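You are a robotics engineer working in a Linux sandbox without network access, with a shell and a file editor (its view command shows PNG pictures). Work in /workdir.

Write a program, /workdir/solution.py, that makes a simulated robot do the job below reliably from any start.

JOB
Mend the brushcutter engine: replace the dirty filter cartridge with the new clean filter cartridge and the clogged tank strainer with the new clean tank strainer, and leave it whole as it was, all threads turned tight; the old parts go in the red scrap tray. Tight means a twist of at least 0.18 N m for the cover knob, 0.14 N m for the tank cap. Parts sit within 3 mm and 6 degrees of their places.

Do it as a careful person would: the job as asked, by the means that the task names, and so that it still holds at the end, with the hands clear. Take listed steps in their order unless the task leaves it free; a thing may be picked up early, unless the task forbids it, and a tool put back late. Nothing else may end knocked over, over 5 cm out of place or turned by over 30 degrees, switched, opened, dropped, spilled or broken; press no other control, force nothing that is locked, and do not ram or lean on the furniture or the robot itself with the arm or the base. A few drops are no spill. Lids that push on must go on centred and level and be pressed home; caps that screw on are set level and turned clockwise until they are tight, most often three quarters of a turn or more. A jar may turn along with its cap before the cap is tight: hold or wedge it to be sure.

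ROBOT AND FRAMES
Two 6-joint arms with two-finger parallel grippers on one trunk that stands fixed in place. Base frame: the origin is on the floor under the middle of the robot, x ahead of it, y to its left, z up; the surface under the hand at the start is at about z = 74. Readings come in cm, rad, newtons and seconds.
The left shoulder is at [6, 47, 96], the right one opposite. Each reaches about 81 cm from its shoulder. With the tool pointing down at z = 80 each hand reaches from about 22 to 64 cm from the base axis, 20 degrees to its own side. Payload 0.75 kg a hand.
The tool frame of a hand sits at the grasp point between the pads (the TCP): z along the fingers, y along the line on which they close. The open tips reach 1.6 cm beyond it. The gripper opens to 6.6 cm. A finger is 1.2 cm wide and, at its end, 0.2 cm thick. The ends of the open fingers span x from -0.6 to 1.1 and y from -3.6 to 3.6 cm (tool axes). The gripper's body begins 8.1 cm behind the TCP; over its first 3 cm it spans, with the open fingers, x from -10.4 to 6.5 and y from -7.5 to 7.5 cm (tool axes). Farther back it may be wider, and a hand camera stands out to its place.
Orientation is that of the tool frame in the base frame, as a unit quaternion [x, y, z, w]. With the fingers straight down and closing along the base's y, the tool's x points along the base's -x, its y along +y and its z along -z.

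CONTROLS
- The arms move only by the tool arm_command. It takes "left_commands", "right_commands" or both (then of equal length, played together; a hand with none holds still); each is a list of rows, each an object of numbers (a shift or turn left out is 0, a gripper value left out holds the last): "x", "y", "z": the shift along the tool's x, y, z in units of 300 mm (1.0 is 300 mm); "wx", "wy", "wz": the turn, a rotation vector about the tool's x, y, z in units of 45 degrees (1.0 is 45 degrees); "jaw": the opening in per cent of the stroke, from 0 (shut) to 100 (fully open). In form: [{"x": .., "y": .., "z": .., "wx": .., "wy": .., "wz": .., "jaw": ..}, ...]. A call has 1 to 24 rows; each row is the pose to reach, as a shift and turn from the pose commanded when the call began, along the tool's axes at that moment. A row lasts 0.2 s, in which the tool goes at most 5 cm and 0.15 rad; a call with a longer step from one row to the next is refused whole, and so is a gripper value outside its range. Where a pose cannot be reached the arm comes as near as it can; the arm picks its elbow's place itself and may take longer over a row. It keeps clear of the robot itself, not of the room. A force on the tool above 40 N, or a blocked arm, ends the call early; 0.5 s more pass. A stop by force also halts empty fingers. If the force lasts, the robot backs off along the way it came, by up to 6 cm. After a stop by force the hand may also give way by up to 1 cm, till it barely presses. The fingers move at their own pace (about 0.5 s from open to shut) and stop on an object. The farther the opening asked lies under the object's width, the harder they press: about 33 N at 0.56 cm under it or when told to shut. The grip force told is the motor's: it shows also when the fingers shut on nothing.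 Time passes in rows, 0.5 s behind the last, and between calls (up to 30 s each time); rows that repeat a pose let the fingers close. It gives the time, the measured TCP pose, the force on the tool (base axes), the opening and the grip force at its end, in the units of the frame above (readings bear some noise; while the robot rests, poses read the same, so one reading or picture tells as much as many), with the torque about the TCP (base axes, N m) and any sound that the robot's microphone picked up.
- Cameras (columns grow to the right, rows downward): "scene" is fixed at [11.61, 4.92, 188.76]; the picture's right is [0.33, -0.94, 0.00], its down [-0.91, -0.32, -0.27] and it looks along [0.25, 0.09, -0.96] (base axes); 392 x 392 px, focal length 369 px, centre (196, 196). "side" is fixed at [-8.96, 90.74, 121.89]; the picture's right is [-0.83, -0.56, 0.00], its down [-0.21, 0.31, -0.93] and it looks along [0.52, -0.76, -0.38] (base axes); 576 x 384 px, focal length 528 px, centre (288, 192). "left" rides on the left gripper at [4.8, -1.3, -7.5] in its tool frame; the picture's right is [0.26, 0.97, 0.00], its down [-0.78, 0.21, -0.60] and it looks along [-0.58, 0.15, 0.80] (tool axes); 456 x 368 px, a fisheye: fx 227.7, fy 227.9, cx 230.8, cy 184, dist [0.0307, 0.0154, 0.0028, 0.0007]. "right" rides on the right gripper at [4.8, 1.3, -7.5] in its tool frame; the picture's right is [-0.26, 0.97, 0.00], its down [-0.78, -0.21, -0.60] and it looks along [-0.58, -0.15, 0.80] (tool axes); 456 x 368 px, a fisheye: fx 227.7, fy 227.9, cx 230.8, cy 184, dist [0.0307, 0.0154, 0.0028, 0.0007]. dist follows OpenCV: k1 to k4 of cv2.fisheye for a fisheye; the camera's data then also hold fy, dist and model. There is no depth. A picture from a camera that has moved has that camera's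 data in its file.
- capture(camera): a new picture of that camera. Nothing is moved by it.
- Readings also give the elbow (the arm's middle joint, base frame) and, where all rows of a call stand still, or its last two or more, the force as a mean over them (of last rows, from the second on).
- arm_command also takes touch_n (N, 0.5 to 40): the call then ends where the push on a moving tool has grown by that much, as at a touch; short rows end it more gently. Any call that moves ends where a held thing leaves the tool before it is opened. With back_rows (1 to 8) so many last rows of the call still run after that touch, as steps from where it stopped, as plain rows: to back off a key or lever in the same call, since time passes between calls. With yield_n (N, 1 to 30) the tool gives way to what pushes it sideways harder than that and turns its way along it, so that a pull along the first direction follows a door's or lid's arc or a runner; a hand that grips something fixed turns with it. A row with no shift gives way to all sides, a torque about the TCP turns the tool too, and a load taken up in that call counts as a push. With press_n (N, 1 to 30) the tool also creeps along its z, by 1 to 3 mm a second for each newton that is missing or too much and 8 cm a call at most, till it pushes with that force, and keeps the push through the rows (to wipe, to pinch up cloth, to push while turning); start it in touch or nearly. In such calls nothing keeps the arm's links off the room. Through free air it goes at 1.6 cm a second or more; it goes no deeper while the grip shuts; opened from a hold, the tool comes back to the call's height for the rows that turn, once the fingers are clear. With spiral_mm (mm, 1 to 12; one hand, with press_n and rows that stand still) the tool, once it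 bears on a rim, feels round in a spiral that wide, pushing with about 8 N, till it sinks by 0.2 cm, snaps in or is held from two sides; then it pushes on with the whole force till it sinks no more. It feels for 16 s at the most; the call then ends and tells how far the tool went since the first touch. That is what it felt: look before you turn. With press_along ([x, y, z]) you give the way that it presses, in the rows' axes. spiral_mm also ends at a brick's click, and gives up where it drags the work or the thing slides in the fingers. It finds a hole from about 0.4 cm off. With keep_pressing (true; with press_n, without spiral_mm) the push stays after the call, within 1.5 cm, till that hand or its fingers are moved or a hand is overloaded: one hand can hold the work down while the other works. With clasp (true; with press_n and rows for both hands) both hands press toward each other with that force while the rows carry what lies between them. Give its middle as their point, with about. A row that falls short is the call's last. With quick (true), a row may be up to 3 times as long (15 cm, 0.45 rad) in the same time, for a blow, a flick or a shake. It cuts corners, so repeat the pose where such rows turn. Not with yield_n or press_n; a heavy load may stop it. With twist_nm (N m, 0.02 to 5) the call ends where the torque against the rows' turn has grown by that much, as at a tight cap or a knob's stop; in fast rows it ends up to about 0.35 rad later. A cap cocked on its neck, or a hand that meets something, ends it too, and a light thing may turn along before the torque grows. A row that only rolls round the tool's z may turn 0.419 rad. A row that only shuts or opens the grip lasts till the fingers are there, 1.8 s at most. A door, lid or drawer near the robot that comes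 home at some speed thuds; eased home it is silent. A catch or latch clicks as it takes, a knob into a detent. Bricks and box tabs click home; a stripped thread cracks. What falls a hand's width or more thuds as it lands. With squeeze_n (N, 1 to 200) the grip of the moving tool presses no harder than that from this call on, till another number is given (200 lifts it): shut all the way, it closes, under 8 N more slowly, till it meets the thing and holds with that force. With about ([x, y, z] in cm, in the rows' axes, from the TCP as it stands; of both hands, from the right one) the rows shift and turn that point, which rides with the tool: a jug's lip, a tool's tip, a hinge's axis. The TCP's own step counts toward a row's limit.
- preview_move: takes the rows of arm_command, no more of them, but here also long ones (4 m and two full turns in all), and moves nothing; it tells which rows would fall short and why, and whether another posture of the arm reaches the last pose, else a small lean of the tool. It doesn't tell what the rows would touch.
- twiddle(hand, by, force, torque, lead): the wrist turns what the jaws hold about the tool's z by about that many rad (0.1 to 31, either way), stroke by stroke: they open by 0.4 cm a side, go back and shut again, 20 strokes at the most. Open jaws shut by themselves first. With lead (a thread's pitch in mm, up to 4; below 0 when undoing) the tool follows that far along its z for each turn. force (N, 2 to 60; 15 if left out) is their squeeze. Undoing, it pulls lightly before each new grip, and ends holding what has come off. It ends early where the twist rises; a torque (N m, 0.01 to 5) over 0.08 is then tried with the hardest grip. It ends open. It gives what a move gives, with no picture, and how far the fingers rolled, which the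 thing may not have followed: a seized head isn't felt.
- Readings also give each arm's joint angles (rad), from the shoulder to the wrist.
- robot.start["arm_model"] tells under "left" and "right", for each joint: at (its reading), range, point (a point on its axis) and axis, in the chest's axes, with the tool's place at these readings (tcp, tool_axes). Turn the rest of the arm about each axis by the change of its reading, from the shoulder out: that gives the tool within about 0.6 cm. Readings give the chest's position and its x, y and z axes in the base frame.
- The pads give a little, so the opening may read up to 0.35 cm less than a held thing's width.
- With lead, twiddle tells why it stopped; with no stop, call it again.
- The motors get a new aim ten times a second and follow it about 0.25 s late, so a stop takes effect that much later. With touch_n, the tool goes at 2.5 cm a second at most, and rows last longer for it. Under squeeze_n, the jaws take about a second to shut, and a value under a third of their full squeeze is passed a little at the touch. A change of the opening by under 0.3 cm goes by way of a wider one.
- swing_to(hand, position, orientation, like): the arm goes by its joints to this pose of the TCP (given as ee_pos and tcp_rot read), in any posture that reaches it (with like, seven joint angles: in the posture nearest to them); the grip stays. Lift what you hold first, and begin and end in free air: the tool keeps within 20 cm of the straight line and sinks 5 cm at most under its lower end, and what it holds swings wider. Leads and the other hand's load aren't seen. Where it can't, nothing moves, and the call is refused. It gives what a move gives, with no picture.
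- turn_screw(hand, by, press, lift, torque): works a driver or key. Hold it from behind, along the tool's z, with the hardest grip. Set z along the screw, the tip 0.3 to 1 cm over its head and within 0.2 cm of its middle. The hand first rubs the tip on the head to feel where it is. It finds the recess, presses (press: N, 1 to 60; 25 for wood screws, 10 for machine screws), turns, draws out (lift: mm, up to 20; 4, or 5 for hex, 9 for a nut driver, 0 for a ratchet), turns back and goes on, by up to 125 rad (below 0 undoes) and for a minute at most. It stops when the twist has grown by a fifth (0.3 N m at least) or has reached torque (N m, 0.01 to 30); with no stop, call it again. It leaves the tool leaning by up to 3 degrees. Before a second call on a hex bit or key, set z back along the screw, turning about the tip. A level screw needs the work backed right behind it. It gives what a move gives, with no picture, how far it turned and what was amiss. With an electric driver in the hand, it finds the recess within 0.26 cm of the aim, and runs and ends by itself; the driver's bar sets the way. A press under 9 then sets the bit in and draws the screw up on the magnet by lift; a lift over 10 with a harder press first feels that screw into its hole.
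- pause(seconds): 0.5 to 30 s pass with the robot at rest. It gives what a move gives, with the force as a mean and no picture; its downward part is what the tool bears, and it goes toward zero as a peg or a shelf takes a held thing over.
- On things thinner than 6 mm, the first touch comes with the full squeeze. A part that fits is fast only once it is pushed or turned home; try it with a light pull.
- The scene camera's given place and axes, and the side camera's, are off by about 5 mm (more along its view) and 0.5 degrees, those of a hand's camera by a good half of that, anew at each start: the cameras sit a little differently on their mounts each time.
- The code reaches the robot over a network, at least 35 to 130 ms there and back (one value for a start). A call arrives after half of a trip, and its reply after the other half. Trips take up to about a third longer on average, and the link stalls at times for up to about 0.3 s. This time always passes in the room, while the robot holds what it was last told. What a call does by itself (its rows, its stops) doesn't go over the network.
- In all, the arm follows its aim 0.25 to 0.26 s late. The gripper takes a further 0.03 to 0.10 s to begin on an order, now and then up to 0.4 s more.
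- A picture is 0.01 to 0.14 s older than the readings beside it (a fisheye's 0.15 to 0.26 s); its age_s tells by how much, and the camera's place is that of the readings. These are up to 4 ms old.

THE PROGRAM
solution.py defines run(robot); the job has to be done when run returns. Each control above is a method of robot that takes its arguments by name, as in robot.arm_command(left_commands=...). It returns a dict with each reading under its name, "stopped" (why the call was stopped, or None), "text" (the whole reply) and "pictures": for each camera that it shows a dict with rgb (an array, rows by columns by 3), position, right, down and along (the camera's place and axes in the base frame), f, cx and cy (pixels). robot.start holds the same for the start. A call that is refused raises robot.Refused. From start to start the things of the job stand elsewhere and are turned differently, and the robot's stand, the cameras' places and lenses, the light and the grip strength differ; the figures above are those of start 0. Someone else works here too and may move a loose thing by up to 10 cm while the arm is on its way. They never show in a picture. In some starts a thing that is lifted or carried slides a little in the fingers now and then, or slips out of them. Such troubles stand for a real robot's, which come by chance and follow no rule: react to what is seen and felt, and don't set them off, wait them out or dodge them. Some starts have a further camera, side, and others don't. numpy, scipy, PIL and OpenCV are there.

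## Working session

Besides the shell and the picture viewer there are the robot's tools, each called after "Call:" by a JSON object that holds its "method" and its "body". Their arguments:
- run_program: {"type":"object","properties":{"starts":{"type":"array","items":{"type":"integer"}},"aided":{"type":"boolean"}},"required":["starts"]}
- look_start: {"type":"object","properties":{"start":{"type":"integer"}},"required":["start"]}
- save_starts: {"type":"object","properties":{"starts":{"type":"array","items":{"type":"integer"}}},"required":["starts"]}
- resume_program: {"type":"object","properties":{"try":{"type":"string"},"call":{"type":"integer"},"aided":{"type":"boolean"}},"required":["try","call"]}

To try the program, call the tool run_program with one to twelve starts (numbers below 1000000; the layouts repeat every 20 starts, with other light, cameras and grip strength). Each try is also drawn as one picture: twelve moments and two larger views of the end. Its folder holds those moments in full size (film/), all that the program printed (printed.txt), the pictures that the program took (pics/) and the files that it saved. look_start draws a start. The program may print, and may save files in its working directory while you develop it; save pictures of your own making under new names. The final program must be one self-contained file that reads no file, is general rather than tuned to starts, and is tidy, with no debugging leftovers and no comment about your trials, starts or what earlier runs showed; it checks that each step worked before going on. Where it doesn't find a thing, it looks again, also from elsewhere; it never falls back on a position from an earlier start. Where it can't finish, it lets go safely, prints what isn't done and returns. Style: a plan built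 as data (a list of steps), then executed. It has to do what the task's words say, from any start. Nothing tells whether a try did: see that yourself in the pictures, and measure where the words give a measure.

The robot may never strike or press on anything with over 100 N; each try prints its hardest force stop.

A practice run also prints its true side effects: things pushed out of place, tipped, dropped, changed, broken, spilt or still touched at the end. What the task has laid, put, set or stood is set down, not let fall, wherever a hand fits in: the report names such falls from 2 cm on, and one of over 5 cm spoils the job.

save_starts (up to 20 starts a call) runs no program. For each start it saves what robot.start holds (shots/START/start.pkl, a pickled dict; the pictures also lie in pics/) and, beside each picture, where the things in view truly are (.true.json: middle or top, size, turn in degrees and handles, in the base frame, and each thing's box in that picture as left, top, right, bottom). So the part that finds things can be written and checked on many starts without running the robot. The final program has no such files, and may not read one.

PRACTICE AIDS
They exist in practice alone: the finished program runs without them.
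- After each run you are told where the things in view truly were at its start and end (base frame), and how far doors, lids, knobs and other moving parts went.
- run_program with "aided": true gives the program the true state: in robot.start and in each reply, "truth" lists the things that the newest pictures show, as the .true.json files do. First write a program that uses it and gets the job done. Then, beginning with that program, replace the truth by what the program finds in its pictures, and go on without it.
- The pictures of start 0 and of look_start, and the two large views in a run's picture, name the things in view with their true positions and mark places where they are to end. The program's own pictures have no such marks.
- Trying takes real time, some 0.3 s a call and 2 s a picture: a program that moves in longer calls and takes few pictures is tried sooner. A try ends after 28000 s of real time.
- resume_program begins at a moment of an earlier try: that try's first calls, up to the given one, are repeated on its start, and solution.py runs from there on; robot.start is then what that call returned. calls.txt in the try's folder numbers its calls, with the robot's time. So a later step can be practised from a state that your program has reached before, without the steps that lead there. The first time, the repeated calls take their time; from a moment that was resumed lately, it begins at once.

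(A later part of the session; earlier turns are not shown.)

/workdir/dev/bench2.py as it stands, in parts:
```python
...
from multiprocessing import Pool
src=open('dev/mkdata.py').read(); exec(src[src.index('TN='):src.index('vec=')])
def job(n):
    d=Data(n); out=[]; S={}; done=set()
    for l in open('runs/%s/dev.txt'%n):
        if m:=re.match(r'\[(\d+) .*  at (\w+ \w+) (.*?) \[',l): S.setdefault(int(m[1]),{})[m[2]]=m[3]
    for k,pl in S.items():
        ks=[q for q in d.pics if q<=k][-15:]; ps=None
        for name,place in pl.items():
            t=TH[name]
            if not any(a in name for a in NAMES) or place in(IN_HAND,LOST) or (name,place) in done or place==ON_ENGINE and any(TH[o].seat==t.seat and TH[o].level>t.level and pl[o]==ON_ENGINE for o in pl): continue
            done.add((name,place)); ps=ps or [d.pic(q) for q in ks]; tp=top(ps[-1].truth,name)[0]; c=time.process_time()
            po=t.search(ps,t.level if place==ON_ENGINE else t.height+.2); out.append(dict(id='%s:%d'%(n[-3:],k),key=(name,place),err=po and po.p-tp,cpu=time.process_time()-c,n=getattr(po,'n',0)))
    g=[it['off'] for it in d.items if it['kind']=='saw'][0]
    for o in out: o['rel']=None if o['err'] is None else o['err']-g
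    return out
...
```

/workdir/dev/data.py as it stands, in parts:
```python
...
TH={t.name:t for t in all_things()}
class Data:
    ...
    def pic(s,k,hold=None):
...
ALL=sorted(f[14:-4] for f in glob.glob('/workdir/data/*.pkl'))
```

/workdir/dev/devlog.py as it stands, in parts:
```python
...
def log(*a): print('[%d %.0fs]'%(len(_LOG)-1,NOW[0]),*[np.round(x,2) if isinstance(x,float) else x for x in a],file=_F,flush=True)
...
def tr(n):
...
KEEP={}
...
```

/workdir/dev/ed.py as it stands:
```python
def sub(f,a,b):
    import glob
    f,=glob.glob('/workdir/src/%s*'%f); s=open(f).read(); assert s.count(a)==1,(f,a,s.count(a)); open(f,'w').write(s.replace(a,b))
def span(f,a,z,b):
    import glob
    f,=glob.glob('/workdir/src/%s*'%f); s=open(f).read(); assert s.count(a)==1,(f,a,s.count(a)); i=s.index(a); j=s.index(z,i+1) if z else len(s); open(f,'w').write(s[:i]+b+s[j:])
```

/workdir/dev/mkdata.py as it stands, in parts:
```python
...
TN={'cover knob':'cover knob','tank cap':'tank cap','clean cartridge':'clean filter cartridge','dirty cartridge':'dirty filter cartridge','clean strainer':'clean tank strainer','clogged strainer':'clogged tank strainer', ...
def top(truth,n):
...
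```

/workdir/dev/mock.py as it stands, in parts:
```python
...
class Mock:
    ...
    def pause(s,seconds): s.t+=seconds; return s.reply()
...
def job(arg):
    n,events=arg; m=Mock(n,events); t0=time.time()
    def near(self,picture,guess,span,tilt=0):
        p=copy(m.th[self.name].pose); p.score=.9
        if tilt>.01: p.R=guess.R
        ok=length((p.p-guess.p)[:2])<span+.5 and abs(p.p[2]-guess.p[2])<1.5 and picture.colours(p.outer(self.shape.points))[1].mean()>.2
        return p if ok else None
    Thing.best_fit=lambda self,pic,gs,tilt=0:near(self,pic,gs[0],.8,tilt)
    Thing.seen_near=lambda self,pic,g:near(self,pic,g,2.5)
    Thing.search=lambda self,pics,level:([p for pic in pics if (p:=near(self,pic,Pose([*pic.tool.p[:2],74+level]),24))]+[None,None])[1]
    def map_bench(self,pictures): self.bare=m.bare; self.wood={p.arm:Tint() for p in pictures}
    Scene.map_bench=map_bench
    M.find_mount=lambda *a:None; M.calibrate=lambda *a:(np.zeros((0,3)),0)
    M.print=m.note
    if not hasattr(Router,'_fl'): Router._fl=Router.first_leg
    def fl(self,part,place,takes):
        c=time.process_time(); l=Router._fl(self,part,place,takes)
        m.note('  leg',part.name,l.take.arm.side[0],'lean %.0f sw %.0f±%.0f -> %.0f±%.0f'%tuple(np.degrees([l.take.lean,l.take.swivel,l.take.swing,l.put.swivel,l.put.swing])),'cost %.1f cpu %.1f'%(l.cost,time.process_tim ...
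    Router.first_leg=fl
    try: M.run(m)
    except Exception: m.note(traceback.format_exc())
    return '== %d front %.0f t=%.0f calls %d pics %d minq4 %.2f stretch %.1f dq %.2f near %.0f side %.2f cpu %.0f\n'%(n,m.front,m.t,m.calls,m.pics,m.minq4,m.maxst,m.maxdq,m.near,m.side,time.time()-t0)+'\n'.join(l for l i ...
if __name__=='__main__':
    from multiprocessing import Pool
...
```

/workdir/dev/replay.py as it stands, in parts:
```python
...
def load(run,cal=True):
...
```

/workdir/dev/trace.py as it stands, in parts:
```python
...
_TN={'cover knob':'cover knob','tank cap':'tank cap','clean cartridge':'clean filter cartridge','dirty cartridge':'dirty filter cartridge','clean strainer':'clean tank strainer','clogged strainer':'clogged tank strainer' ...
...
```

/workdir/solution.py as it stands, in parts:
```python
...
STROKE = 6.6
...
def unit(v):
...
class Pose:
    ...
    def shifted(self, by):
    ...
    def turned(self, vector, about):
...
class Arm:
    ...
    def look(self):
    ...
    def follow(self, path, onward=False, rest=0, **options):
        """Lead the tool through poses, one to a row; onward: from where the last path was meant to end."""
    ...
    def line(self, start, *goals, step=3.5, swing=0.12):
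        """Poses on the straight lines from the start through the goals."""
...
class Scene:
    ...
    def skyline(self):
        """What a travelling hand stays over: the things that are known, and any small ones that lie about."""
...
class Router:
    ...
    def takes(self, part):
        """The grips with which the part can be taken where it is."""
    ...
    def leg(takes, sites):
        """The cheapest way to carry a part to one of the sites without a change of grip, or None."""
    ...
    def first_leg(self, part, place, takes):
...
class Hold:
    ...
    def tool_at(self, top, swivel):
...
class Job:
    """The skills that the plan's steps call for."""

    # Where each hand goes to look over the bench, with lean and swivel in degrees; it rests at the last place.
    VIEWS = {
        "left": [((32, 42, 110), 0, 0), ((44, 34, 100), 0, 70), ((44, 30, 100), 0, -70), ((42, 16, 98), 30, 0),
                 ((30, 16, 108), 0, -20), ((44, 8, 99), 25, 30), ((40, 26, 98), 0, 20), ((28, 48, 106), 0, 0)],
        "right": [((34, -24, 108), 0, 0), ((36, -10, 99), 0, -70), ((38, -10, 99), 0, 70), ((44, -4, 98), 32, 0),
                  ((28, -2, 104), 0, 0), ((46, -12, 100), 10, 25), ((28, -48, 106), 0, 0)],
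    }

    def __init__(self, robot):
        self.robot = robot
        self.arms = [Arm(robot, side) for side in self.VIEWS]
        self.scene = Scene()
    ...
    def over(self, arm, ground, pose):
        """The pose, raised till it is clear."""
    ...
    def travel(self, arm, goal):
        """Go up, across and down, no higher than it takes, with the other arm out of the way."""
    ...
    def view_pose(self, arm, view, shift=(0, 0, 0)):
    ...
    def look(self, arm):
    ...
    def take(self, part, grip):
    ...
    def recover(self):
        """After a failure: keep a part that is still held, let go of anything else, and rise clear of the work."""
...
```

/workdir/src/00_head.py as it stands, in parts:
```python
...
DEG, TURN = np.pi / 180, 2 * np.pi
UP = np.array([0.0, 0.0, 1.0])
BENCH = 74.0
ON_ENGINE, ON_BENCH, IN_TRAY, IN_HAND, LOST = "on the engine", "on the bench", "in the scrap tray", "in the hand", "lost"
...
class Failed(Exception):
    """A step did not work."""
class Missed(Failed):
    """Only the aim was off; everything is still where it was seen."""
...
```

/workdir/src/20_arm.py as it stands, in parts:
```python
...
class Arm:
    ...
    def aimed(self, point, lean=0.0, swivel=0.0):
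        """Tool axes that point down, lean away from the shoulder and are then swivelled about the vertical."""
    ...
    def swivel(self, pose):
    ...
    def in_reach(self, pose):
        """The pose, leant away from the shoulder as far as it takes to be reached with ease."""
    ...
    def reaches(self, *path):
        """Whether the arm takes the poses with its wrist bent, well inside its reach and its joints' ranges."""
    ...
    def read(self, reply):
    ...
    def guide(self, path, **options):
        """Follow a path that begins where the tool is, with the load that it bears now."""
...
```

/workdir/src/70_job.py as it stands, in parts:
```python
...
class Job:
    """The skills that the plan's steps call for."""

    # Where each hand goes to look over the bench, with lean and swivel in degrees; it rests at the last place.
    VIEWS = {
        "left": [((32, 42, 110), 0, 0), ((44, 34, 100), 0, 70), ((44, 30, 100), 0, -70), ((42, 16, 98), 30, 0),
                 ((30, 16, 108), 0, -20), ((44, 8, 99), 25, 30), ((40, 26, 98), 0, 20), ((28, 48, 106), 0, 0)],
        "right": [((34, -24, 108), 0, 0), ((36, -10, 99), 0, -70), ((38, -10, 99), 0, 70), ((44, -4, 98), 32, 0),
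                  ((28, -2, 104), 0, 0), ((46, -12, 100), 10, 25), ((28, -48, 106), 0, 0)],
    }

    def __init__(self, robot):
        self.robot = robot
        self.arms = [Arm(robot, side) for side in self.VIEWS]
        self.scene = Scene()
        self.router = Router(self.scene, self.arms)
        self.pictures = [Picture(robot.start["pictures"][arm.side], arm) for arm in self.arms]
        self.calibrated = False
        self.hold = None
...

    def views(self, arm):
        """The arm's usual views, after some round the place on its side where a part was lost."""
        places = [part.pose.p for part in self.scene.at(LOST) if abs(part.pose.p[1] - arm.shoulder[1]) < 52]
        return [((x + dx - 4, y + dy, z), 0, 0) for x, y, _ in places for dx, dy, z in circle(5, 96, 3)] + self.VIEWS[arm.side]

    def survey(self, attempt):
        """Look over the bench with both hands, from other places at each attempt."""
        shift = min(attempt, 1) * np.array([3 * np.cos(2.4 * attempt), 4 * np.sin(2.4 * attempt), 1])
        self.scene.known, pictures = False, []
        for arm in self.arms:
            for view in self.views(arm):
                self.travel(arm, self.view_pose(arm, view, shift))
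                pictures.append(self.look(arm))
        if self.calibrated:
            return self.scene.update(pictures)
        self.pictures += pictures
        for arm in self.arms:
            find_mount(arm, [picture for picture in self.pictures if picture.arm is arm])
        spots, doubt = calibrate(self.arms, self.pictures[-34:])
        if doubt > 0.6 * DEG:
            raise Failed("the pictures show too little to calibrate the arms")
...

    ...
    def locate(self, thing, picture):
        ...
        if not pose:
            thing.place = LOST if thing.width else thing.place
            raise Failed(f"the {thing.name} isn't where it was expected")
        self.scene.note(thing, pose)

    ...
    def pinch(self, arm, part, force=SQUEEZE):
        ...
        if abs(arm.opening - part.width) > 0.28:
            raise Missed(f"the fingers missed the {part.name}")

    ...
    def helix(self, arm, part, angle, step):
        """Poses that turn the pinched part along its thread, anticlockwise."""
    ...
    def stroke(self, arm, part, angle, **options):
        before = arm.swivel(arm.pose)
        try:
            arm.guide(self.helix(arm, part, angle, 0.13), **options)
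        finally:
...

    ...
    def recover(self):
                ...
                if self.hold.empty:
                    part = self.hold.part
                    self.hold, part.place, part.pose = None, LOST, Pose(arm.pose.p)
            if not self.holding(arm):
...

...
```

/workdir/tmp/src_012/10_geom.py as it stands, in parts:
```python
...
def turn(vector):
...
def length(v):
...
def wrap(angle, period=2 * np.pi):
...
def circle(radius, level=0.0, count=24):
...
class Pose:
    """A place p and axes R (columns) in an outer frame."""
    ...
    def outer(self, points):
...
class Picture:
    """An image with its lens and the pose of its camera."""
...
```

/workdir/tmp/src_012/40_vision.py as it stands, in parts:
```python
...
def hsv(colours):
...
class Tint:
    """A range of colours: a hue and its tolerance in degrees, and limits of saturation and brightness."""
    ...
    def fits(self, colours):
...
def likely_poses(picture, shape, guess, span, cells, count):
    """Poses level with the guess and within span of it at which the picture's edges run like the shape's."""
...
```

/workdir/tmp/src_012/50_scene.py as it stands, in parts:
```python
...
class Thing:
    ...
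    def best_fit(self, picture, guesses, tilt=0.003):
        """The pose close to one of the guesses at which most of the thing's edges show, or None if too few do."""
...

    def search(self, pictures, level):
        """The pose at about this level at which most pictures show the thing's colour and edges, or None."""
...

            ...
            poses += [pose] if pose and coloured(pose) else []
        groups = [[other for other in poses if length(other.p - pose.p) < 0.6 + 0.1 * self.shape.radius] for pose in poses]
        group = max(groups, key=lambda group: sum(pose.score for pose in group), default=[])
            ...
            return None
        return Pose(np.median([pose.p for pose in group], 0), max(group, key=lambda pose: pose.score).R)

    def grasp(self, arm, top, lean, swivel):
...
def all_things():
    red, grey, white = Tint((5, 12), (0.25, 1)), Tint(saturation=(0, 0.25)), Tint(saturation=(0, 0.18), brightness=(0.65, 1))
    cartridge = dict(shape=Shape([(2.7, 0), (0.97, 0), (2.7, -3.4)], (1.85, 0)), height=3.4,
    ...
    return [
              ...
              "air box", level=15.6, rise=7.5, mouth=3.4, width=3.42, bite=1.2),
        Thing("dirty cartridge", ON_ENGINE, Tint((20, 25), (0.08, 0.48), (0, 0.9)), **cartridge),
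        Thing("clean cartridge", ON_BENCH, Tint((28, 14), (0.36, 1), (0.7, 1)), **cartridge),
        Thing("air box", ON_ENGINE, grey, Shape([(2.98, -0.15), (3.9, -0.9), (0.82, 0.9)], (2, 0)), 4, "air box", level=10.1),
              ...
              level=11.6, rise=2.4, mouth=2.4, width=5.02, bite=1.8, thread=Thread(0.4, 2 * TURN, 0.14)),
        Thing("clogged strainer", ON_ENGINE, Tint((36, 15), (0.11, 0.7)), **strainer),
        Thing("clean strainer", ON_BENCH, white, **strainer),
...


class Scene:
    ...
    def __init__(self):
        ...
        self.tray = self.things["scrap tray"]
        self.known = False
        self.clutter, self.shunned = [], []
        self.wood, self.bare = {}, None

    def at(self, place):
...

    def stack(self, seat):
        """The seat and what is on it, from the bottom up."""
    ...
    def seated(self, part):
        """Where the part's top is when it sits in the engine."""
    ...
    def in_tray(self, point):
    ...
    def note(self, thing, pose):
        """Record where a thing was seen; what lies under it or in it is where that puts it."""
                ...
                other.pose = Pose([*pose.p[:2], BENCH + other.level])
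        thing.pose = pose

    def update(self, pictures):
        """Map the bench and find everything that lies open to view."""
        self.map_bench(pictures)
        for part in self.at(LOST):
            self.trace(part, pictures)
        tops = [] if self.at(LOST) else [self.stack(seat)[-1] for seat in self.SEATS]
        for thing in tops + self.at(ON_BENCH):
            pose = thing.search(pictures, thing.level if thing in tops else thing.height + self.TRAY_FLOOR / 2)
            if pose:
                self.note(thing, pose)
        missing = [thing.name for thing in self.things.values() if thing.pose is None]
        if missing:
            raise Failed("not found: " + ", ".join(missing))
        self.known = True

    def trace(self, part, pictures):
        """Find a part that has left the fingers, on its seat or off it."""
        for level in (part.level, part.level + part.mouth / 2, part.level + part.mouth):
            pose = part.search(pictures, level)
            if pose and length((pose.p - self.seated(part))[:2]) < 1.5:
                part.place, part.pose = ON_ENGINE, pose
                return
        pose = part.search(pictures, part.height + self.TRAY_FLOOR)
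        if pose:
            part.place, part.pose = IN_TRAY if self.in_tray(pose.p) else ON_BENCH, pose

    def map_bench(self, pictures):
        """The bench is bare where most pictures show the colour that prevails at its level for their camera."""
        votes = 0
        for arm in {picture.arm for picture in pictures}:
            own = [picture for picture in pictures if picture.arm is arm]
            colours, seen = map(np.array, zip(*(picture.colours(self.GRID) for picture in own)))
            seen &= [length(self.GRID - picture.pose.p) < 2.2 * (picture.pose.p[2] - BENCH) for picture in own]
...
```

View /workdir/tmp/a.png

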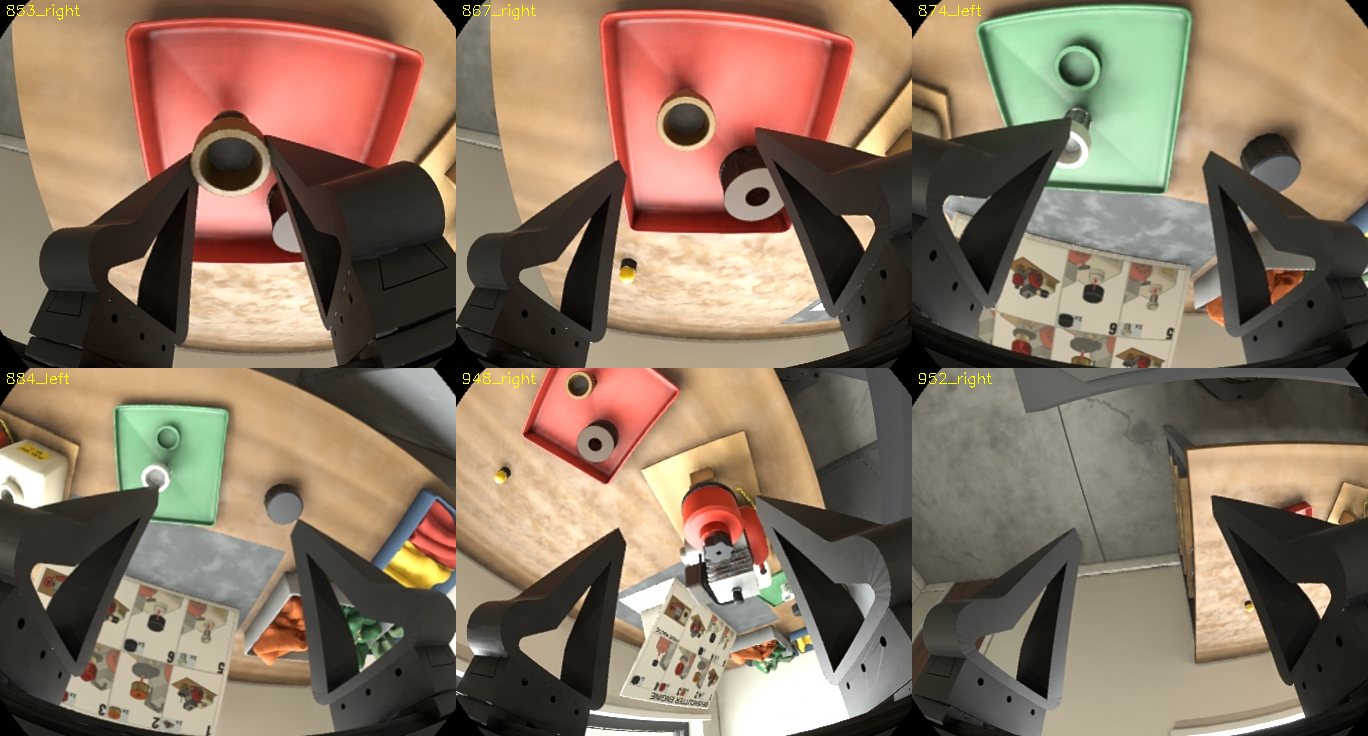

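```bash
cd /workdir && python dev/sheet.py 3 1 $(ls runs/012_start157/pics/*.png | tail -4 | head -3); cat runs/012_start157/pics/960_left.json; cat runs/012_start157/pics/957_left.json; ls runs/012_start157/pics | wc -l; grep -n capture runs/012_start157/calls.txt | tail -32 | cut -d: -f2 | tr '\n' ';'
```

```text
{"position": [46.06, 26.23, 95.96], "right": [0.6831, 0.7291, -0.0425], "down": [0.5279, -0.4528, 0.7185], "along": [0.5046, -0.5132, -0.6942], "f": 227.7, "cx": 230.8, "cy": 184.0, "fy": 227.9, "dist": [0.0307, 0.0154, 0.0028, 0.0007], "model": "fisheye", "age_s": 0.186}{"position": [45.24, 26.17, 96.48], "right": [0.685, 0.7273, -0.0423], "down": [0.5262, -0.4537, 0.7191], "along": [0.5038, -0.515, -0.6935], "f": 227.7, "cx": 230.8, "cy": 184.0, "fy": 227.9, "dist": [0.0307, 0.0154, 0.0028, 0.0007], "model": "fisheye", "age_s": 0.187}278
786 1194.3 s capture;792 1202.9 s capture;796 1206.8 s capture;809 1221.0 s capture;816 1231.9 s capture;826 1242.3 s capture;829 1244.9 s capture;832 1247.5 s capture;838 1254.2 s capture;843 1259.5 s capture;848 1266.0 s capture;851 1269.1 s capture;854 1272.1 s capture;858 1276.5 s capture;862 1280.8 s capture;867 1286.8 s capture;871 1291.6 s capture;876 1296.9 s capture;879 1300.9 s capture;882 1304.1 s capture;886 1308.4 s capture;889 1311.9 s capture;893 1317.4 s capture;897 1350.5 s capture;900 1352.9 s capture;906 1358.9 s capture;919 1373.2 s capture;934 1390.0 s capture;949 1406.4 s capture;964 1423.8 s capture;976 1437.0 s capture;991 1454.2 s capture;
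```

View /workdir/tmp/a.png

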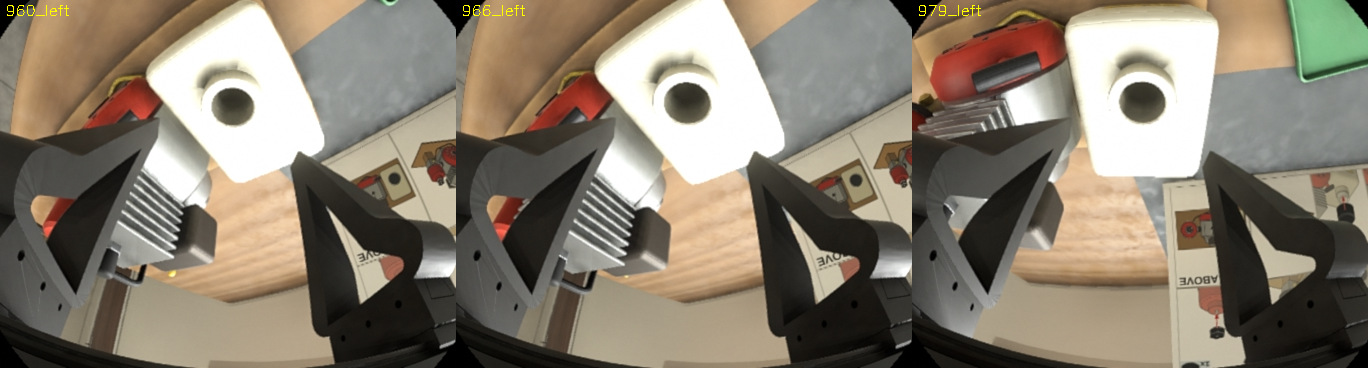

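```bash
cd /workdir && cat > tmp/q.py <<'E'
import sys,re; sys.path.insert(0,'/workdir/dev')
from replay import *
for run in sorted(glob.glob('runs/011_*')):
    L=pickle.load(open(run+'/log.pkl','rb')); D=open(run+'/dev.txt').read().split('\n')
    ks=[(int(l[1:].split()[0]),i) for i,l in enumerate(D) if 'wrench True' in l]
    for (k1,i),name in zip(ks,('cover knob','tank cap')):
        st=[l for l in D[:i] if ' stroke -' in l][-3:]; free=[float(re.search(r'tw (\S+)',l)[1]) for l in st[-2:]]
        k0=max(k for k in range(k1) if L[k][2].get('stopped')); h='left' if 'left_commands' in L[k0][1] else 'right'; out=[]
        kp=max(k for k in range(k1) if L[k][1].get('squeeze_n')==200)
        for k in [k0,*range(kp,k1+2)]:
            T={t['name']:t for t in L[k][2]['truth']}; out.append((wrap(T[name]['yaw']-T['brushcutter engine']['yaw'],360),T['brushcutter engine']['yaw'],L[k][2][h+'_torque'][2]))
        o=np.array(out); print(run[-3:],name[-4:],h[0],'free',free,' '.join('%.0f/%.0f:%.2f'%(wrap(a-o[0,0],360),b-o[0,1],c) for a,b,c in (o if len(o)<9 else np.r_[o[:2],o[-6:]])))
E
python tmp/q.py
```

```text
120 knob r free [0.07, 0.07] 0/0:-0.23 1/0:0.00 -1/0:0.25 -4/0:0.30 -7/0:0.36 -10/0:0.43 -12/0:0.46 -12/0:0.03
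120  cap l free [0.1, 0.01] 0/0:0.00 0/0:0.12 0/0:0.15 0/0:0.59 0/0:0.00
121 knob r free [0.03, 0.04] 0/0:-0.27 0/0:0.09 -3/0:0.33 -6/0:0.36 -8/0:0.38 -11/0:0.44 -14/0:0.50 -14/0:-0.01
121  cap l free [0.02, 0.05] 0/0:0.02 0/0:0.01 0/0:-0.01 0/0:0.51 0/0:-0.01
123 knob r free [0.04, 0.02] 0/0:-0.11 0/0:-0.10 -3/0:0.26 -6/0:0.31 -9/0:0.35 -12/0:0.36 -15/0:0.48 -15/0:0.04
123  cap l free [0.06, 0.07] 0/0:-0.25 0/0:-0.05 0/0:-0.05 0/0:0.28 -3/0:0.24 -6/0:0.40 -6/0:0.01
124 knob l free [0.06, 0.09] 0/0:-0.25 1/0:0.00 -1/0:0.29 -4/0:0.35 -6/0:0.40 -9/0:0.42 -12/0:0.47 -12/0:0.03
124  cap l free [0.01, 0.07] 0/0:-0.26 -1/0:0.03 -1/0:0.04 -3/0:0.24 -3/0:0.74 -3/0:0.03
126 knob r free [0.03, 0.03] 0/0:-0.28 0/0:0.27 0/0:0.16 -3/0:0.36 -6/0:0.40 -9/0:0.48 -9/0:0.04
126  cap l free [0.07, 0.04] 0/0:0.02 0/0:0.02 0/0:0.08 0/0:0.52 0/0:-0.01
127 knob l free [0.08, 0.09] 0/0:-0.16 0/0:0.00 -5/0:0.25 -7/0:0.26 -10/0:0.36 -13/0:0.43 -16/0:0.46 -16/0:-0.01
127  cap l free [0.06, 0.1] 0/0:-0.11 0/0:0.09 0/0:0.06 0/0:0.27 0/0:0.23 0/0:0.53 0/0:0.02
128 knob l free [0.04, 0.28] 0/0:-0.19 0/0:0.05 0/0:0.02 -2/0:0.51 -2/0:-0.03
128  cap l free [0.05, 0.07] 0/0:0.01 0/0:-0.02 0/0:-0.01 0/0:0.40 0/0:0.01
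131 knob r free [0.02, 0.04] 0/0:-0.29 0/0:-0.09 -5/0:0.32 -7/0:0.38 -10/0:0.45 -12/0:0.45 -15/0:0.51 -15/0:-0.02
131  cap l free [0.05, 0.08] 0/0:-0.14 0/0:0.00 0/0:0.01 0/0:0.16 0/0:0.37 0/0:-0.04
132 knob l free [0.01, 0.28] 0/0:-0.25 0/0:0.07 0/0:0.09 -3/0:0.37 -6/0:0.44 -9/0:0.46 -9/0:0.03
132  cap l free [0.04, 0.06] 0/0:-0.17 0/0:-0.01 0/0:-0.01 -1/0:0.57 0/0:0.02
134 knob r free [0.03, 0.12] 0/0:-0.17 1/-1:0.00 1/-1:0.03 -2/-1:0.32 -5/-1:0.31 -8/-1:0.35 -11/-1:0.47 -11/-1:-0.05
134  cap l free [0.05, 0.07] 0/0:-0.27 1/-1:0.03 1/-1:0.03 0/-1:0.27 -2/-1:0.42 -2/-1:0.01
135 knob r free [0.04, 0.03] 0/0:-0.18 0/0:0.05 -6/0:0.26 -9/0:0.37 -13/0:0.43 -16/0:0.45 -19/0:0.50 -19/0:-0.03
135  cap l free [0.06, 0.07] 0/0:-0.24 1/0:-0.02 1/0:0.01 0/0:0.29 -1/0:0.48 -1/0:0.04
136 knob r free [0.08, 0.15] 0/0:-0.21 0/0:0.04 -5/0:0.25 -7/0:0.32 -10/0:0.37 -13/0:0.42 -15/0:0.47 -15/0:0.01
136  cap l free [0.07, 0.06] 0/0:-0.06 0/0:0.00 0/0:0.03 0/0:0.45 0/0:-0.03
```

```bash
cd /workdir && cat > tmp/e.py <<'E'
import sys,re; sys.path.insert(0,'/workdir/dev')
from ed import *
span('50','    def search(self','        groups = ','''    def search(self, pictures, level, taken=()):
        """The pose at about this level at which most pictures show the thing's colour and edges, or None.

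        taken: the poses of other things that look like it.
        """
        def likely(pose):
            colours, seen = picture.colours(pose.outer(self.shape.face))
            return (seen.any() and self.tint.fits(np.median(colours[seen], 0))
                    and all(length(pose.p - other.p) > self.shape.radius for other in taken))

        poses = []
        for picture in pictures:
            rough = likely_poses(picture, self.shape, Pose([*picture.tool.p[:2], BENCH + level]), 28, 12, 30)
            pose = self.best_fit(picture, islice(filter(likely, rough), 3))
            poses += [pose] if pose and likely(pose) and abs(pose.p[2] - BENCH - level) < 0.8 else []
''')
span('50','    def update(self','    def map_bench(','''    def update(self, pictures):
        """Map the bench and find everything that lies open to view."""
        self.map_bench(pictures)
        for thing in [self.stack(seat)[-1] for seat in self.SEATS] + self.loose():
            pose = self.search(thing, pictures, thing.level if thing.place == ON_ENGINE else None)
            if pose:
                self.note(thing, pose)
            elif thing is self.sought and thing.width:
                thing.place = LOST
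        missing = [thing.name for thing in self.things.values() if thing.pose is None]
        if missing:
            raise Failed("not found: " + ", ".join(missing))
        self.known, self.sought = True, None
        for part in self.at(LOST):
            self.trace(part, pictures)

    def search(self, thing, pictures, level=None):
        """Find a thing with its top at a level over the bench, or else standing loose."""
        twins = [other.pose for other in self.loose() if other.shape is thing.shape and other is not thing]
        return thing.search(pictures, level or thing.height + self.TRAY_FLOOR / 2, twins)

    def trace(self, part, pictures):
        """Find a part that is lost, off its seat or on it."""
        for level in (None, part.level, part.level + part.mouth / 2, part.level + part.mouth):
            pose = self.search(part, pictures, level)
            if pose and (level is None or length((pose.p - self.seated(part))[:2]) < 1.5):
                part.place = ON_ENGINE if level else ON_BENCH
                self.note(part, pose)
                return
        self.sought = part

''')
sub('50','''        thing.pose = pose

    def update''','''        thing.pose = pose
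        if thing.width and thing in self.loose() and self.tray.pose:
            thing.place = IN_TRAY if self.in_tray(pose.p) else ON_BENCH

    def update''')
sub('50','''    def stack(self''','''    def loose(self):
        return [self.tray] + [thing for thing in self.at(ON_BENCH) + self.at(IN_TRAY) if thing is not self.tray]

    def stack(self''')
sub('50','        self.known = False\n','        self.known, self.sought = False, None\n')
sub('70','            thing.place = LOST if thing.width else thing.place\n','            self.scene.sought = thing\n')
span('70','    def views(self','    def survey(','''    def views(self, arm):
        """The arm's usual views, after some round the place on its side where a thing is sought."""
        sought = self.scene.sought
        near = sought and abs(sought.pose.p[1] - arm.shoulder[1]) < 52
        points = circle(5, BENCH + 22, 3) + (sought.pose.p[0] - 4, sought.pose.p[1], 0) if near else []
        return [(point, 0, 0) for point in points] + self.VIEWS[arm.side]

''')
sub('70','''                    part = self.hold.part
''','''                    part = self.scene.sought = self.hold.part
''')
sub('70','''            raise Missed(f"the fingers missed''','''            self.scene.sought = part
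            raise Failed(f"the fingers missed''')
sub('70','''        before = arm.swivel(arm.pose)
        try:
            arm.guide(self.helix(arm, part, angle, 0.13), **options)''','''        """Turn the pinched part, slowly near the tight end of its thread, and count how far it is undone."""
        before, near_tight = arm.swivel(arm.pose), part.thread.undone + min(angle, 0) < 0.6
        try:
            arm.guide(self.helix(arm, part, angle, 0.07 if near_tight else 0.13), **options)''')
s=open('dev/mock.py').read().replace("Thing.search=lambda self,pics,level:","Thing.search=lambda self,pics,level,taken=():"); open('dev/mock.py','w').write(s)
E
python tmp/e.py; sed -i 's/^        return Pose(np.median(\[pose.p for pose in group\], 0), max/        return Pose(np.median([pose.p for pose in group], 0), max/' src/50_scene.py; time python dev/bench2.py '' 011
```

```text
clean cartridge  on the bench      12 bias [-0.01  0.09  0.02] sd [0.24 0.08 0.1 ] worst 136:51 0.69 cpu 2.2 [0, 0, 0, 0] 
clean cartridge  on the engine     2 bias [ 0.    0.11 -0.01] sd [0.02 0.03 0.05] worst 124:425 0.15 cpu 2.4 [0, 0] 
clean strainer   on the bench      12 bias [-0.06  0.02  0.17] sd [0.21 0.13 0.1 ] worst 136:51 0.61 cpu 3.0 [0, 0, 0, 0] 
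clean strainer   on the engine     1 bias [-0.14  0.04 -0.08] sd [0. 0. 0.] worst 135:947 0.17 cpu 4.6 [0] 
('clogged strainer', 'in the scrap tray') none of 1
cover knob       on the bench      4 bias [-0.12  0.04  0.13] sd [0.18 0.08 0.02] worst 132:526 0.42 cpu 7.9 [0, 0, 0, 0] 
cover knob       on the engine     12 bias [-0.01  0.09 -0.07] sd [0.06 0.08 0.04] worst 128:55 0.34 cpu 8.5 [0, 0, 0, 0] 
dirty cartridge  in the scrap tray 5 bias [ 0.09 -0.03 -0.16] sd [0.17 0.07 0.09] worst 132:526 0.42 cpu 3.4 [0, 0, 0, 0] 
filter cover     on the bench      2 bias [-0.04  0.05 -0.03] sd [0.15 0.01 0.09] worst 123:393 0.21 cpu 3.4 [0, 0] 
filter cover     on the engine     2 bias [ 0.03 -0.    0.04] sd [0.02 0.11 0.  ] worst 127:473 0.13 cpu 3.2 [0, 0] 
scrap tray       on the bench      12 bias [-0.01 -0.02 -0.12] sd [0.18 0.11 0.16] worst 136:51 0.51 cpu 7.2 [0, 0, 0, 0] 
tank cap         on the bench      1 bias [-0.02 -0.08 -0.  ] sd [0. 0. 0.] worst 135:947 0.08 cpu 4.8 [0] 
tank cap         on the engine     12 bias [-0.    0.06 -0.07] sd [0.13 0.09 0.06] worst 136:51 0.36 cpu 3.7 [0, 0, 0, 0] 
real	3m30.492s
user	6m8.667s
sys	0m12.269s
```

```bash
cd /workdir && cat > dev/tints.py <<'E'
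import sys,time,re; sys.path.insert(0,'/workdir/dev')
from data import *
from multiprocessing import Pool
src=open('dev/mkdata.py').read(); exec(src[src.index('TN='):src.index('vec=')])
def job(n):
    d=Data(n); out=[]; ks=sorted(d.pics)
    for k in ks[:15]+ks[15::2]:
        p=d.pic(k)
        for name in TN:
            t=TH[name]; tp=top(p.truth,name)
            if tp is None or tp[2]>10 or length(p.tool.p-tp[0])<3 or length((p.tool.p-tp[0])[:2])>22: continue
            if any(o!=name and (q:=top(p.truth,o)) and length((q[0]-tp[0])[:2])<2 and q[0][2]>tp[0][2] for o in TN if name!='scrap tray'): continue
            c,s=p.colours(Pose(tp[0],turn(tp[1]*DEG*UP)).outer(t.shape.face))
            if s.all(): c=np.median(c,0); out.append((name,'seat' if tp[0][2]>83 else 'tray' if length((tp[0]-d.keep['things']['scrap tray'][0])[:2])<7 else 'bench',n[-3:],*hsv(c),t.tint.fits(c)))
    return out
if __name__=='__main__':
    O=sum(Pool(2).map(job,ALL),[])
    for key in sorted({o[:2] for o in O}):
        G=[o for o in O if o[:2]==key]; V=np.array([o[3:] for o in G],float); V[:,0]=wrap(V[:,0],360)
        per={r:np.mean([o[-1] for o in G if o[2]==r]) for r in {o[2] for o in G}}
        print('%-16s %-5s'%key,len(G),'h',np.percentile(V[:,0],[3,20,80,97]).round(),'s',np.percentile(V[:,1],[3,20,80,97]),'v',np.percentile(V[:,2],[3,20,80,97]),'ok %.2f'%V[:,3].mean(),[(r,round(float(v),1)) for r,v in per.items() if v<.6])
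E
python dev/tints.py
```

```text
clean cartridge  bench 130 h [23. 25. 28. 31.] s [0.49 0.56 0.7  0.76] v [0.85 0.94 1.   1.  ] ok 0.99 []
clean cartridge  seat  58 h [24. 26. 34. 41.] s [0.26 0.34 0.58 0.76] v [0.89 0.96 1.   1.  ] ok 0.78 [('128', 0.0), ('108', 0.5), ('126', 0.0)]
clean strainer   bench 149 h [  4.  29. 116. 162.] s [0.01 0.02 0.14 0.24] v [0.48 0.6  0.93 1.  ] ok 0.64 [('114', 0.0), ('118', 0.5), ('115', 0.0), ('136', 0.4), ('123', 0.0), ('113', 0.0), ('132', 0.0), ('135', 0.2)]
clean strainer   seat  92 h [-170.   34.   67.  151.] s [0.   0.01 0.12 0.23] v [0.64 0.73 0.99 1.  ] ok 0.86 [('118', 0.0), ('113', 0.4), ('134', 0.0)]
clogged strainer bench 28 h [28. 31. 33. 35.] s [0.33 0.43 0.51 0.59] v [0.38 0.47 0.61 0.68] ok 1.00 []
clogged strainer seat  12 h [29. 33. 39. 48.] s [0.09 0.25 0.41 0.45] v [0.45 0.54 0.73 0.95] ok 0.92 [('132', 0.0)]
clogged strainer tray  46 h [11. 19. 28. 32.] s [0.34 0.46 0.58 0.63] v [0.45 0.49 0.66 0.78] ok 0.70 [('110', 0.0), ('120', 0.0), ('115', 0.2)]
cover knob       bench 77 h [-154. -143.   33.   82.] s [0.01 0.03 0.1  0.32] v [0.21 0.28 0.57 0.74] ok 0.95 [('134', 0.0)]
cover knob       seat  227 h [-157. -119.   33.  103.] s [0.   0.02 0.08 0.14] v [0.24 0.31 0.69 0.91] ok 1.00 []
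dirty cartridge  seat  14 h [20. 22. 26. 27.] s [0.13 0.2  0.3  0.34] v [0.39 0.42 0.55 0.61] ok 1.00 []
dirty cartridge  tray  164 h [18. 22. 26. 27.] s [0.14 0.23 0.36 0.45] v [0.35 0.42 0.52 0.72] ok 0.97 []
filter cover     bench 40 h [ 4.  6.  8. 11.] s [0.3  0.41 0.66 0.75] v [0.8  0.87 1.   1.  ] ok 1.00 []
filter cover     seat  56 h [ 2.  6.  7. 10.] s [0.35 0.39 0.66 0.71] v [0.67 0.91 1.   1.  ] ok 1.00 []
scrap tray       tray  198 h [-7.  5.  7.  9.] s [0.06 0.49 0.66 0.74] v [0.26 0.72 0.95 1.  ] ok 0.92 [('124', 0.5)]
tank cap         bench 58 h [-152. -144.   29.   86.] s [0.02 0.02 0.09 0.12] v [0.27 0.31 0.49 0.56] ok 1.00 []
tank cap         seat  356 h [-155. -138.   39.  159.] s [0.01 0.03 0.09 0.15] v [0.28 0.34 0.61 0.74] ok 0.99 []
```

```bash
cd /workdir && cat > tmp/e.py <<'E'
import sys,re; sys.path.insert(0,'/workdir/dev')
from ed import *
sub('50','Tint(saturation=(0, 0.25)), Tint(saturation=(0, 0.18), brightness=(0.65, 1))','Tint(saturation=(0, 0.28)), Tint(saturation=(0, 0.21), brightness=(0.52, 1))')
sub('50','Tint((20, 25), (0.08, 0.48), (0, 0.9))','Tint((20, 25), (0.08, 0.5), (0, 0.85))')
sub('50','Tint((28, 14), (0.36, 1), (0.7, 1))','Tint((32, 17), (0.2, 1), (0.75, 1))')
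sub('50','Tint((36, 15), (0.11, 0.7))','Tint((31, 22), (0.08, 0.7))')
sub('50','''        return Pose(np.median([pose.p for pose in group], 0), max(group, key=lambda pose: pose.score).R)
''','''        best = max(group, key=lambda pose: pose.score)
        best.p, best.score = np.median([pose.p for pose in group], 0), sum(pose.score for pose in group)
        return best
''')
E
python tmp/e.py; sed -i "s/n=getattr(po,'n',0)/n=(round(float(getattr(po,'score',0)),1),n[-3:])/" dev/bench2.py; time python dev/bench2.py 'strainer,cartridge'
```

```text
clean cartridge  on the bench      24 bias [0.03 0.08 0.04] sd [0.2  0.13 0.11] worst 136:51 0.69 cpu 2.1 [(3.5, '123'), (3.5, '136'), (3.6, '132'), (3.7, '109')] 
clean cartridge  on the engine     5 bias [-0.03  0.1  -0.  ] sd [0.04 0.1  0.05] worst 108:954 0.28 cpu 2.3 [(5.0, '108'), (5.4, '115'), (5.6, '113'), (6.3, '123')] 
clean strainer   on the bench      24 bias [0.01 0.02 0.17] sd [0.19 0.14 0.12] worst 136:51 0.61 cpu 3.3 [(1.7, '128'), (2.3, '102'), (2.3, '108'), (2.4, '100')] 
clean strainer   on the engine     7 bias [ 0.04  0.04 -0.07] sd [0.11 0.07 0.06] worst 113:904 0.25 cpu 3.7 [(1.0, '119'), (1.1, '110'), (2.0, '115'), (2.2, '105')] 
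clogged strainer in the scrap tray 7 bias [-0.01 -0.1  -0.22] sd [0.14 0.09 0.04] worst 119:701 0.35 cpu 3.9 [(1.4, '110'), (1.6, '113'), (1.7, '115'), (1.7, '119')] ['135:947']
('clogged strainer', 'on the bench') none of 1
dirty cartridge  in the scrap tray 17 bias [ 0.09 -0.02 -0.21] sd [0.16 0.09 0.08] worst 100:672 0.46 cpu 3.3 [(1.8, '100'), (1.8, '105'), (1.9, '113'), (1.9, '119')] ['109:453']
dirty cartridge  on the engine     1 bias [-0.17  0.19 -0.  ] sd [0. 0. 0.] worst 108:654 0.26 cpu 3.3 [(5.5, '108')] 
real	2m24.535s
user	4m8.250s
sys	0m15.912s
```

```bash
cd /workdir && cat > dev/cover.py <<'E'
import sys; sys.path.insert(0,'/workdir/dev')
from data import *
d=Data(120); p0={h:Picture(d.start['pictures'][h],a) for h,a in d.arms.items()}
X,Y=np.arange(70,19,-5),np.arange(75,-50,-5); G=np.array([[(x,y,78) for y in Y] for x in X],float); N=0
for h,a in d.arms.items():
    for pt,lean,sw in Job.VIEWS[h]:
        pose=a.in_reach(Pose(pt,a.aimed(np.array(pt),lean*DEG,sw*DEG))); p=p0[h]; p.pose=pose*a.mount
        print(h,pt,'lean %.0f'%(180-pose.tilt/DEG),a.reaches(pose),end='; ')
        N=N+(np.all([p.colours(G+o)[1] for o in circle(1.5,0,4)],0)&(length(G-p.pose.p)<42)&(length((G-pose.p)[...,:2])<28))
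print(); print('   ',' '.join('%3d'%y for y in Y))
for x,r in zip(X,N): print('%3d'%x,' '.join('%3s'%(v or '.') for v in r))
E
python dev/cover.py
```

```text
left (32, 42, 110) lean 0 True; left (44, 34, 100) lean 0 True; left (44, 30, 100) lean 0 True; left (42, 16, 98) lean 30 True; left (30, 16, 108) lean 0 True; left (44, 8, 99) lean 25 True; left (40, 26, 98) lean 0 True; left (28, 48, 106) lean 0 True; right (34, -24, 108) lean 0 True; right (36, -10, 99) lean 0 True; right (38, -10, 99) lean 0 True; right (44, -4, 98) lean 32 True; right (28, -2, 104) lean 2 True; right (46, -12, 100) lean 10 True; right (28, -48, 106) lean 0 True; 
     75  70  65  60  55  50  45  40  35  30  25  20  15  10   5   0  -5 -10 -15 -20 -25 -30 -35 -40 -45
 70   .   .   .   .   .   .   .   1   1   1   2   .   .   1   1   1   1   1   1   1   1   .   .   .   .
 65   .   .   .   .   .   .   .   1   2   3   5   4   3   3   3   3   3   3   2   2   1   1   .   .   .
 60   .   .   .   .   .   1   1   1   3   5   5   4   4   3   5   5   4   4   3   2   1   .   .   .   .
 55   .   .   .   .   1   1   1   2   2   5   5   4   5   5   5   5   5   5   4   2   2   .   .   .   .
 50   .   .   .   .   1   2   2   1   3   4   5   5   4   6   4   5   6   4   4   2   1   1   .   .   .
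 45   .   .   .   1   2   3   3   2   3   3   4   5   5   4   5   4   5   6   5   3   2   1   1   .   1
 40   .   .   .   1   1   3   4   3   5   4   3   4   5   7   7   6   5   5   4   3   2   1   1   1   1
 35   .   .   1   1   2   3   4   4   5   6   3   3   5   5   5   5   5   4   4   3   2   3   2   2   1
 30   .   .   1   1   3   3   4   3   4   3   3   1   2   4   4   3   3   4   3   3   2   3   3   1   1
 25   .   .   1   1   2   3   3   3   4   3   2   1   1   2   4   3   1   1   3   3   3   2   2   1   1
 20   .   .   1   1   1   1   1   1   1   1   1   .   1   2   3   1   1   1   2   2   1   1   .   .   .
```

```bash
cd /workdir && python - <<'E'
import sys; sys.path.insert(0,'/workdir/dev')
from ed import *
span('70','        "left": [((32','    }','''        "left": [((32, 42, 110), 0, 0), ((44, 34, 100), 0, 70), ((44, 30, 100), 0, -70), ((42, 16, 98), 30, 0),
                 ((26, 22, 106), 0, -20), ((44, 8, 99), 25, 30), ((40, 26, 98), 0, 20), ((48, 38, 98), 0, 25),
                 ((46, 52, 100), 0, -15), ((26, 48, 106), 0, 0)],
        "right": [((34, -24, 108), 0, 0), ((36, -10, 99), 0, -70), ((38, -10, 99), 0, 70), ((44, -4, 98), 32, 0),
                  ((28, -2, 104), 0, 0), ((46, -12, 100), 10, 25), ((42, -32, 104), 0, -10), ((28, -48, 106), 0, 0)],
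''')
sub('70','self.pictures[-34:]','self.pictures[-2 * len(pictures):]')
E
python dev/cover.py
```

```text
left (32, 42, 110) lean 0 True; left (44, 34, 100) lean 0 True; left (44, 30, 100) lean 0 True; left (42, 16, 98) lean 30 True; left (26, 22, 106) lean 0 True; left (44, 8, 99) lean 25 True; left (40, 26, 98) lean 0 True; left (48, 38, 98) lean 0 True; left (46, 52, 100) lean 0 True; left (26, 48, 106) lean 0 True; right (34, -24, 108) lean 0 True; right (36, -10, 99) lean 0 True; right (38, -10, 99) lean 0 True; right (44, -4, 98) lean 32 True; right (28, -2, 104) lean 2 True; right (46, -12, 100) lean 10 True; right (42, -32, 104) lean 0 True; right (28, -48, 106) lean 0 True; 
     75  70  65  60  55  50  45  40  35  30  25  20  15  10   5   0  -5 -10 -15 -20 -25 -30 -35 -40 -45
 70   .   .   .   1   1   2   2   2   2   1   2   .   .   1   1   1   1   1   1   1   1   .   .   .   .
 65   .   .   .   1   2   2   2   2   3   3   5   4   3   3   3   3   3   3   2   2   1   1   .   .   .
 60   .   .   .   1   2   3   3   2   4   5   5   5   5   3   5   5   4   4   3   2   2   1   1   1   .
 55   1   1   .   1   2   3   3   3   3   6   6   5   6   5   5   5   5   5   4   2   3   1   1   1   .
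 50   1   1   1   1   2   4   4   3   5   6   7   6   5   6   4   5   6   4   4   2   2   2   1   1   1
 45   1   1   2   3   3   4   4   4   6   6   5   5   4   4   5   4   5   7   6   4   3   2   2   1   2
 40   1   1   1   3   3   5   6   6   6   5   3   4   5   7   6   6   5   6   5   4   3   2   2   2   2
 35   1   1   .   2   3   4   5   5   6   6   3   3   5   5   4   5   5   5   5   4   3   4   3   3   2
 30   .   .   1   1   3   3   4   3   5   4   3   1   2   4   4   3   3   4   3   3   2   3   3   1   1
 25   .   .   1   1   2   3   3   3   4   4   3   1   1   2   4   3   1   1   3   3   3   2   2   1   1
 20   .   .   1   1   1   1   2   2   1   1   2   1   1   1   2   1   1   1   2   2   1   1   .   .   .
```

```bash
cd /workdir && python - <<'E'
import sys; sys.path.insert(0,'/workdir/dev')
from ed import *
sub('70','((32, 42, 110), 0, 0)','((27, 33, 106), 0, -10)')
sub('70','((26, 48, 106), 0, 0)','((28, 48, 106), 0, 0)')
E
python dev/cover.py | tail -5; cat > dev/e8.py <<'E'

def main(robot):
    j=Job(robot); S=j.scene; j.survey(0); rng=np.random.default_rng(int(abs(robot.start['left_ee_pos'][0])*1000+robot.start['pictures']['left']['rgb'].sum())%2**31)
    KEEP['drops']=[]
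    for name in ('clean strainer','tank cap','cover knob','filter cover','clean cartridge'):
      try:
        part=S.things[name]; leg=j.router.first_leg(part,ON_BENCH,j.router.takes(part)); arm=leg.take.arm
        a,b=part.pose.p,(leg.site.top if part.place==ON_ENGINE else S.seated(part)); seated=part.place==ON_ENGINE
        j.take(part,leg.take); h=j.hold
        f=rng.uniform(.35,.9) if seated else rng.uniform(0,.45); top=a+f*(b-a); top[2]=78
        pose=h.tool_at(top,0); tip=rng.uniform(0,25)*DEG*(name!='filter cover' or .3); pose=pose.turned(-tip*pose.R[:,1],pose.p)
        j.travel(arm,j.over(arm,S.skyline(),pose)); log('DROP',name,arm.pose.p,tip/DEG)
        arm.follow(arm.line(arm.pose,arm.pose.shifted(unit((b-a)*(1,1,0))*2+UP),step=1),jaw=STROKE); robot.pause(seconds=3)
        arm.read(robot.pause(seconds=3)); j.hold=None; part.place=LOST; part.pose=Pose(arm.pose.p); log('LANDED',name,tr(_TN[name])); S.sought=part; ks=[]
        for view in j.views(arm)[:3]:
            j.travel(arm,j.view_pose(arm,view)); j.look(arm); ks.append(len(_LOG)-1)
        KEEP['drops'].append((name,part.pose.p,ks)); log('RESTS',name,tr(_TN[name]))
      except Failed as e: log('FAILED',e); j.recover()
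    S.sought=None; S.known=False
    for arm in j.arms:
        for view in j.views(arm): j.travel(arm,j.view_pose(arm,view)); j.look(arm)
E
cat src/*.py dev/devlog.py dev/trace.py dev/e8.py > solution.py; python dev/mock.py 3 "-e{('slip',1):8,('slip',3):4}" 17
```

```text
 40   1   1   1   3   3   5   6   6   6   6   4   5   5   7   6   6   5   6   5   4   3   2   2   2   2
 35   1   1   1   2   3   4   5   5   6   6   4   4   5   5   4   5   5   5   5   4   3   4   3   3   2
 30   .   .   1   1   3   3   4   3   5   4   4   2   2   4   4   3   3   4   3   3   2   3   3   1   1
 25   .   .   1   1   1   2   3   3   4   4   4   2   1   2   4   3   1   1   3   3   3   2   2   1   1
 20   .   .   1   1   1   1   1   1   2   2   3   2   2   1   2   1   1   1   2   2   1   1   .   .   .
== 3 front 23 t=1118 calls 812 pics 157 minq4 0.26 stretch 58.1 dq 0.36 near 34 side 0.23 cpu 39
304 SLIP filter cover [ 36.73 -10.24  80.1 ] on the bench
304 take off filter cover: a held thing left the tool
426 SLIP clean cartridge [29.96 25.5  77.4 ] on the bench
426 fit clean cartridge: a held thing left the tool
1118 Done: both parts are renewed and the engine is closed.
== 17 front 29 t=1188 calls 881 pics 170 minq4 0.17 stretch 57.8 dq 0.67 near 43 side 0.33 cpu 34
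287 WRIST left [37. 23. 89.] lean 40 sw -10 [ 0.57  0.01  2.39  1.22  0.18 -1.42] True
287 WRIST left [37. 23. 86.] lean 40 sw -10 [ 0.57  0.08  2.41  1.77  0.17 -1.98] True
302 WRIST left [37. 23. 86.] lean 40 sw -10 [ 0.57  0.08  2.41  1.76  0.17 -1.96] False
302 WRIST left [37. 23. 89.] lean 40 sw -10 [ 0.57 -0.01  2.39  1.1   0.18 -1.3 ] False
322 SLIP filter cover [41.44 -4.49 80.1 ] on the bench
322 take off filter cover: a held thing left the tool
458 SLIP clean cartridge [46.57 32.85 77.4 ] on the bench
458 fit clean cartridge: a held thing left the tool
611 WRIST left [37. 23. 89.] lean 40 sw -10 [ 0.57 -0.01  2.38  1.11  0.19 -1.3 ] False
612 WRIST left [37. 23. 86.] lean 40 sw -10 [ 0.57  0.08  2.41  1.76  0.17 -1.97] False
624 WRIST left [37. 23. 85.] lean 40 sw -10 [ 0.57  0.11  2.42  1.97  0.18 -2.18] True
624 WRIST left [37. 23. 87.] lean 40 sw -10 [ 0.57  0.04  2.4   1.46  0.17 -1.66] True
624 WRIST left [37. 23. 90.] lean 40 sw -10 [ 0.57 -0.03  2.38  0.99  0.2  -1.18] True
1188 Done: both parts are renewed and the engine is closed.
```

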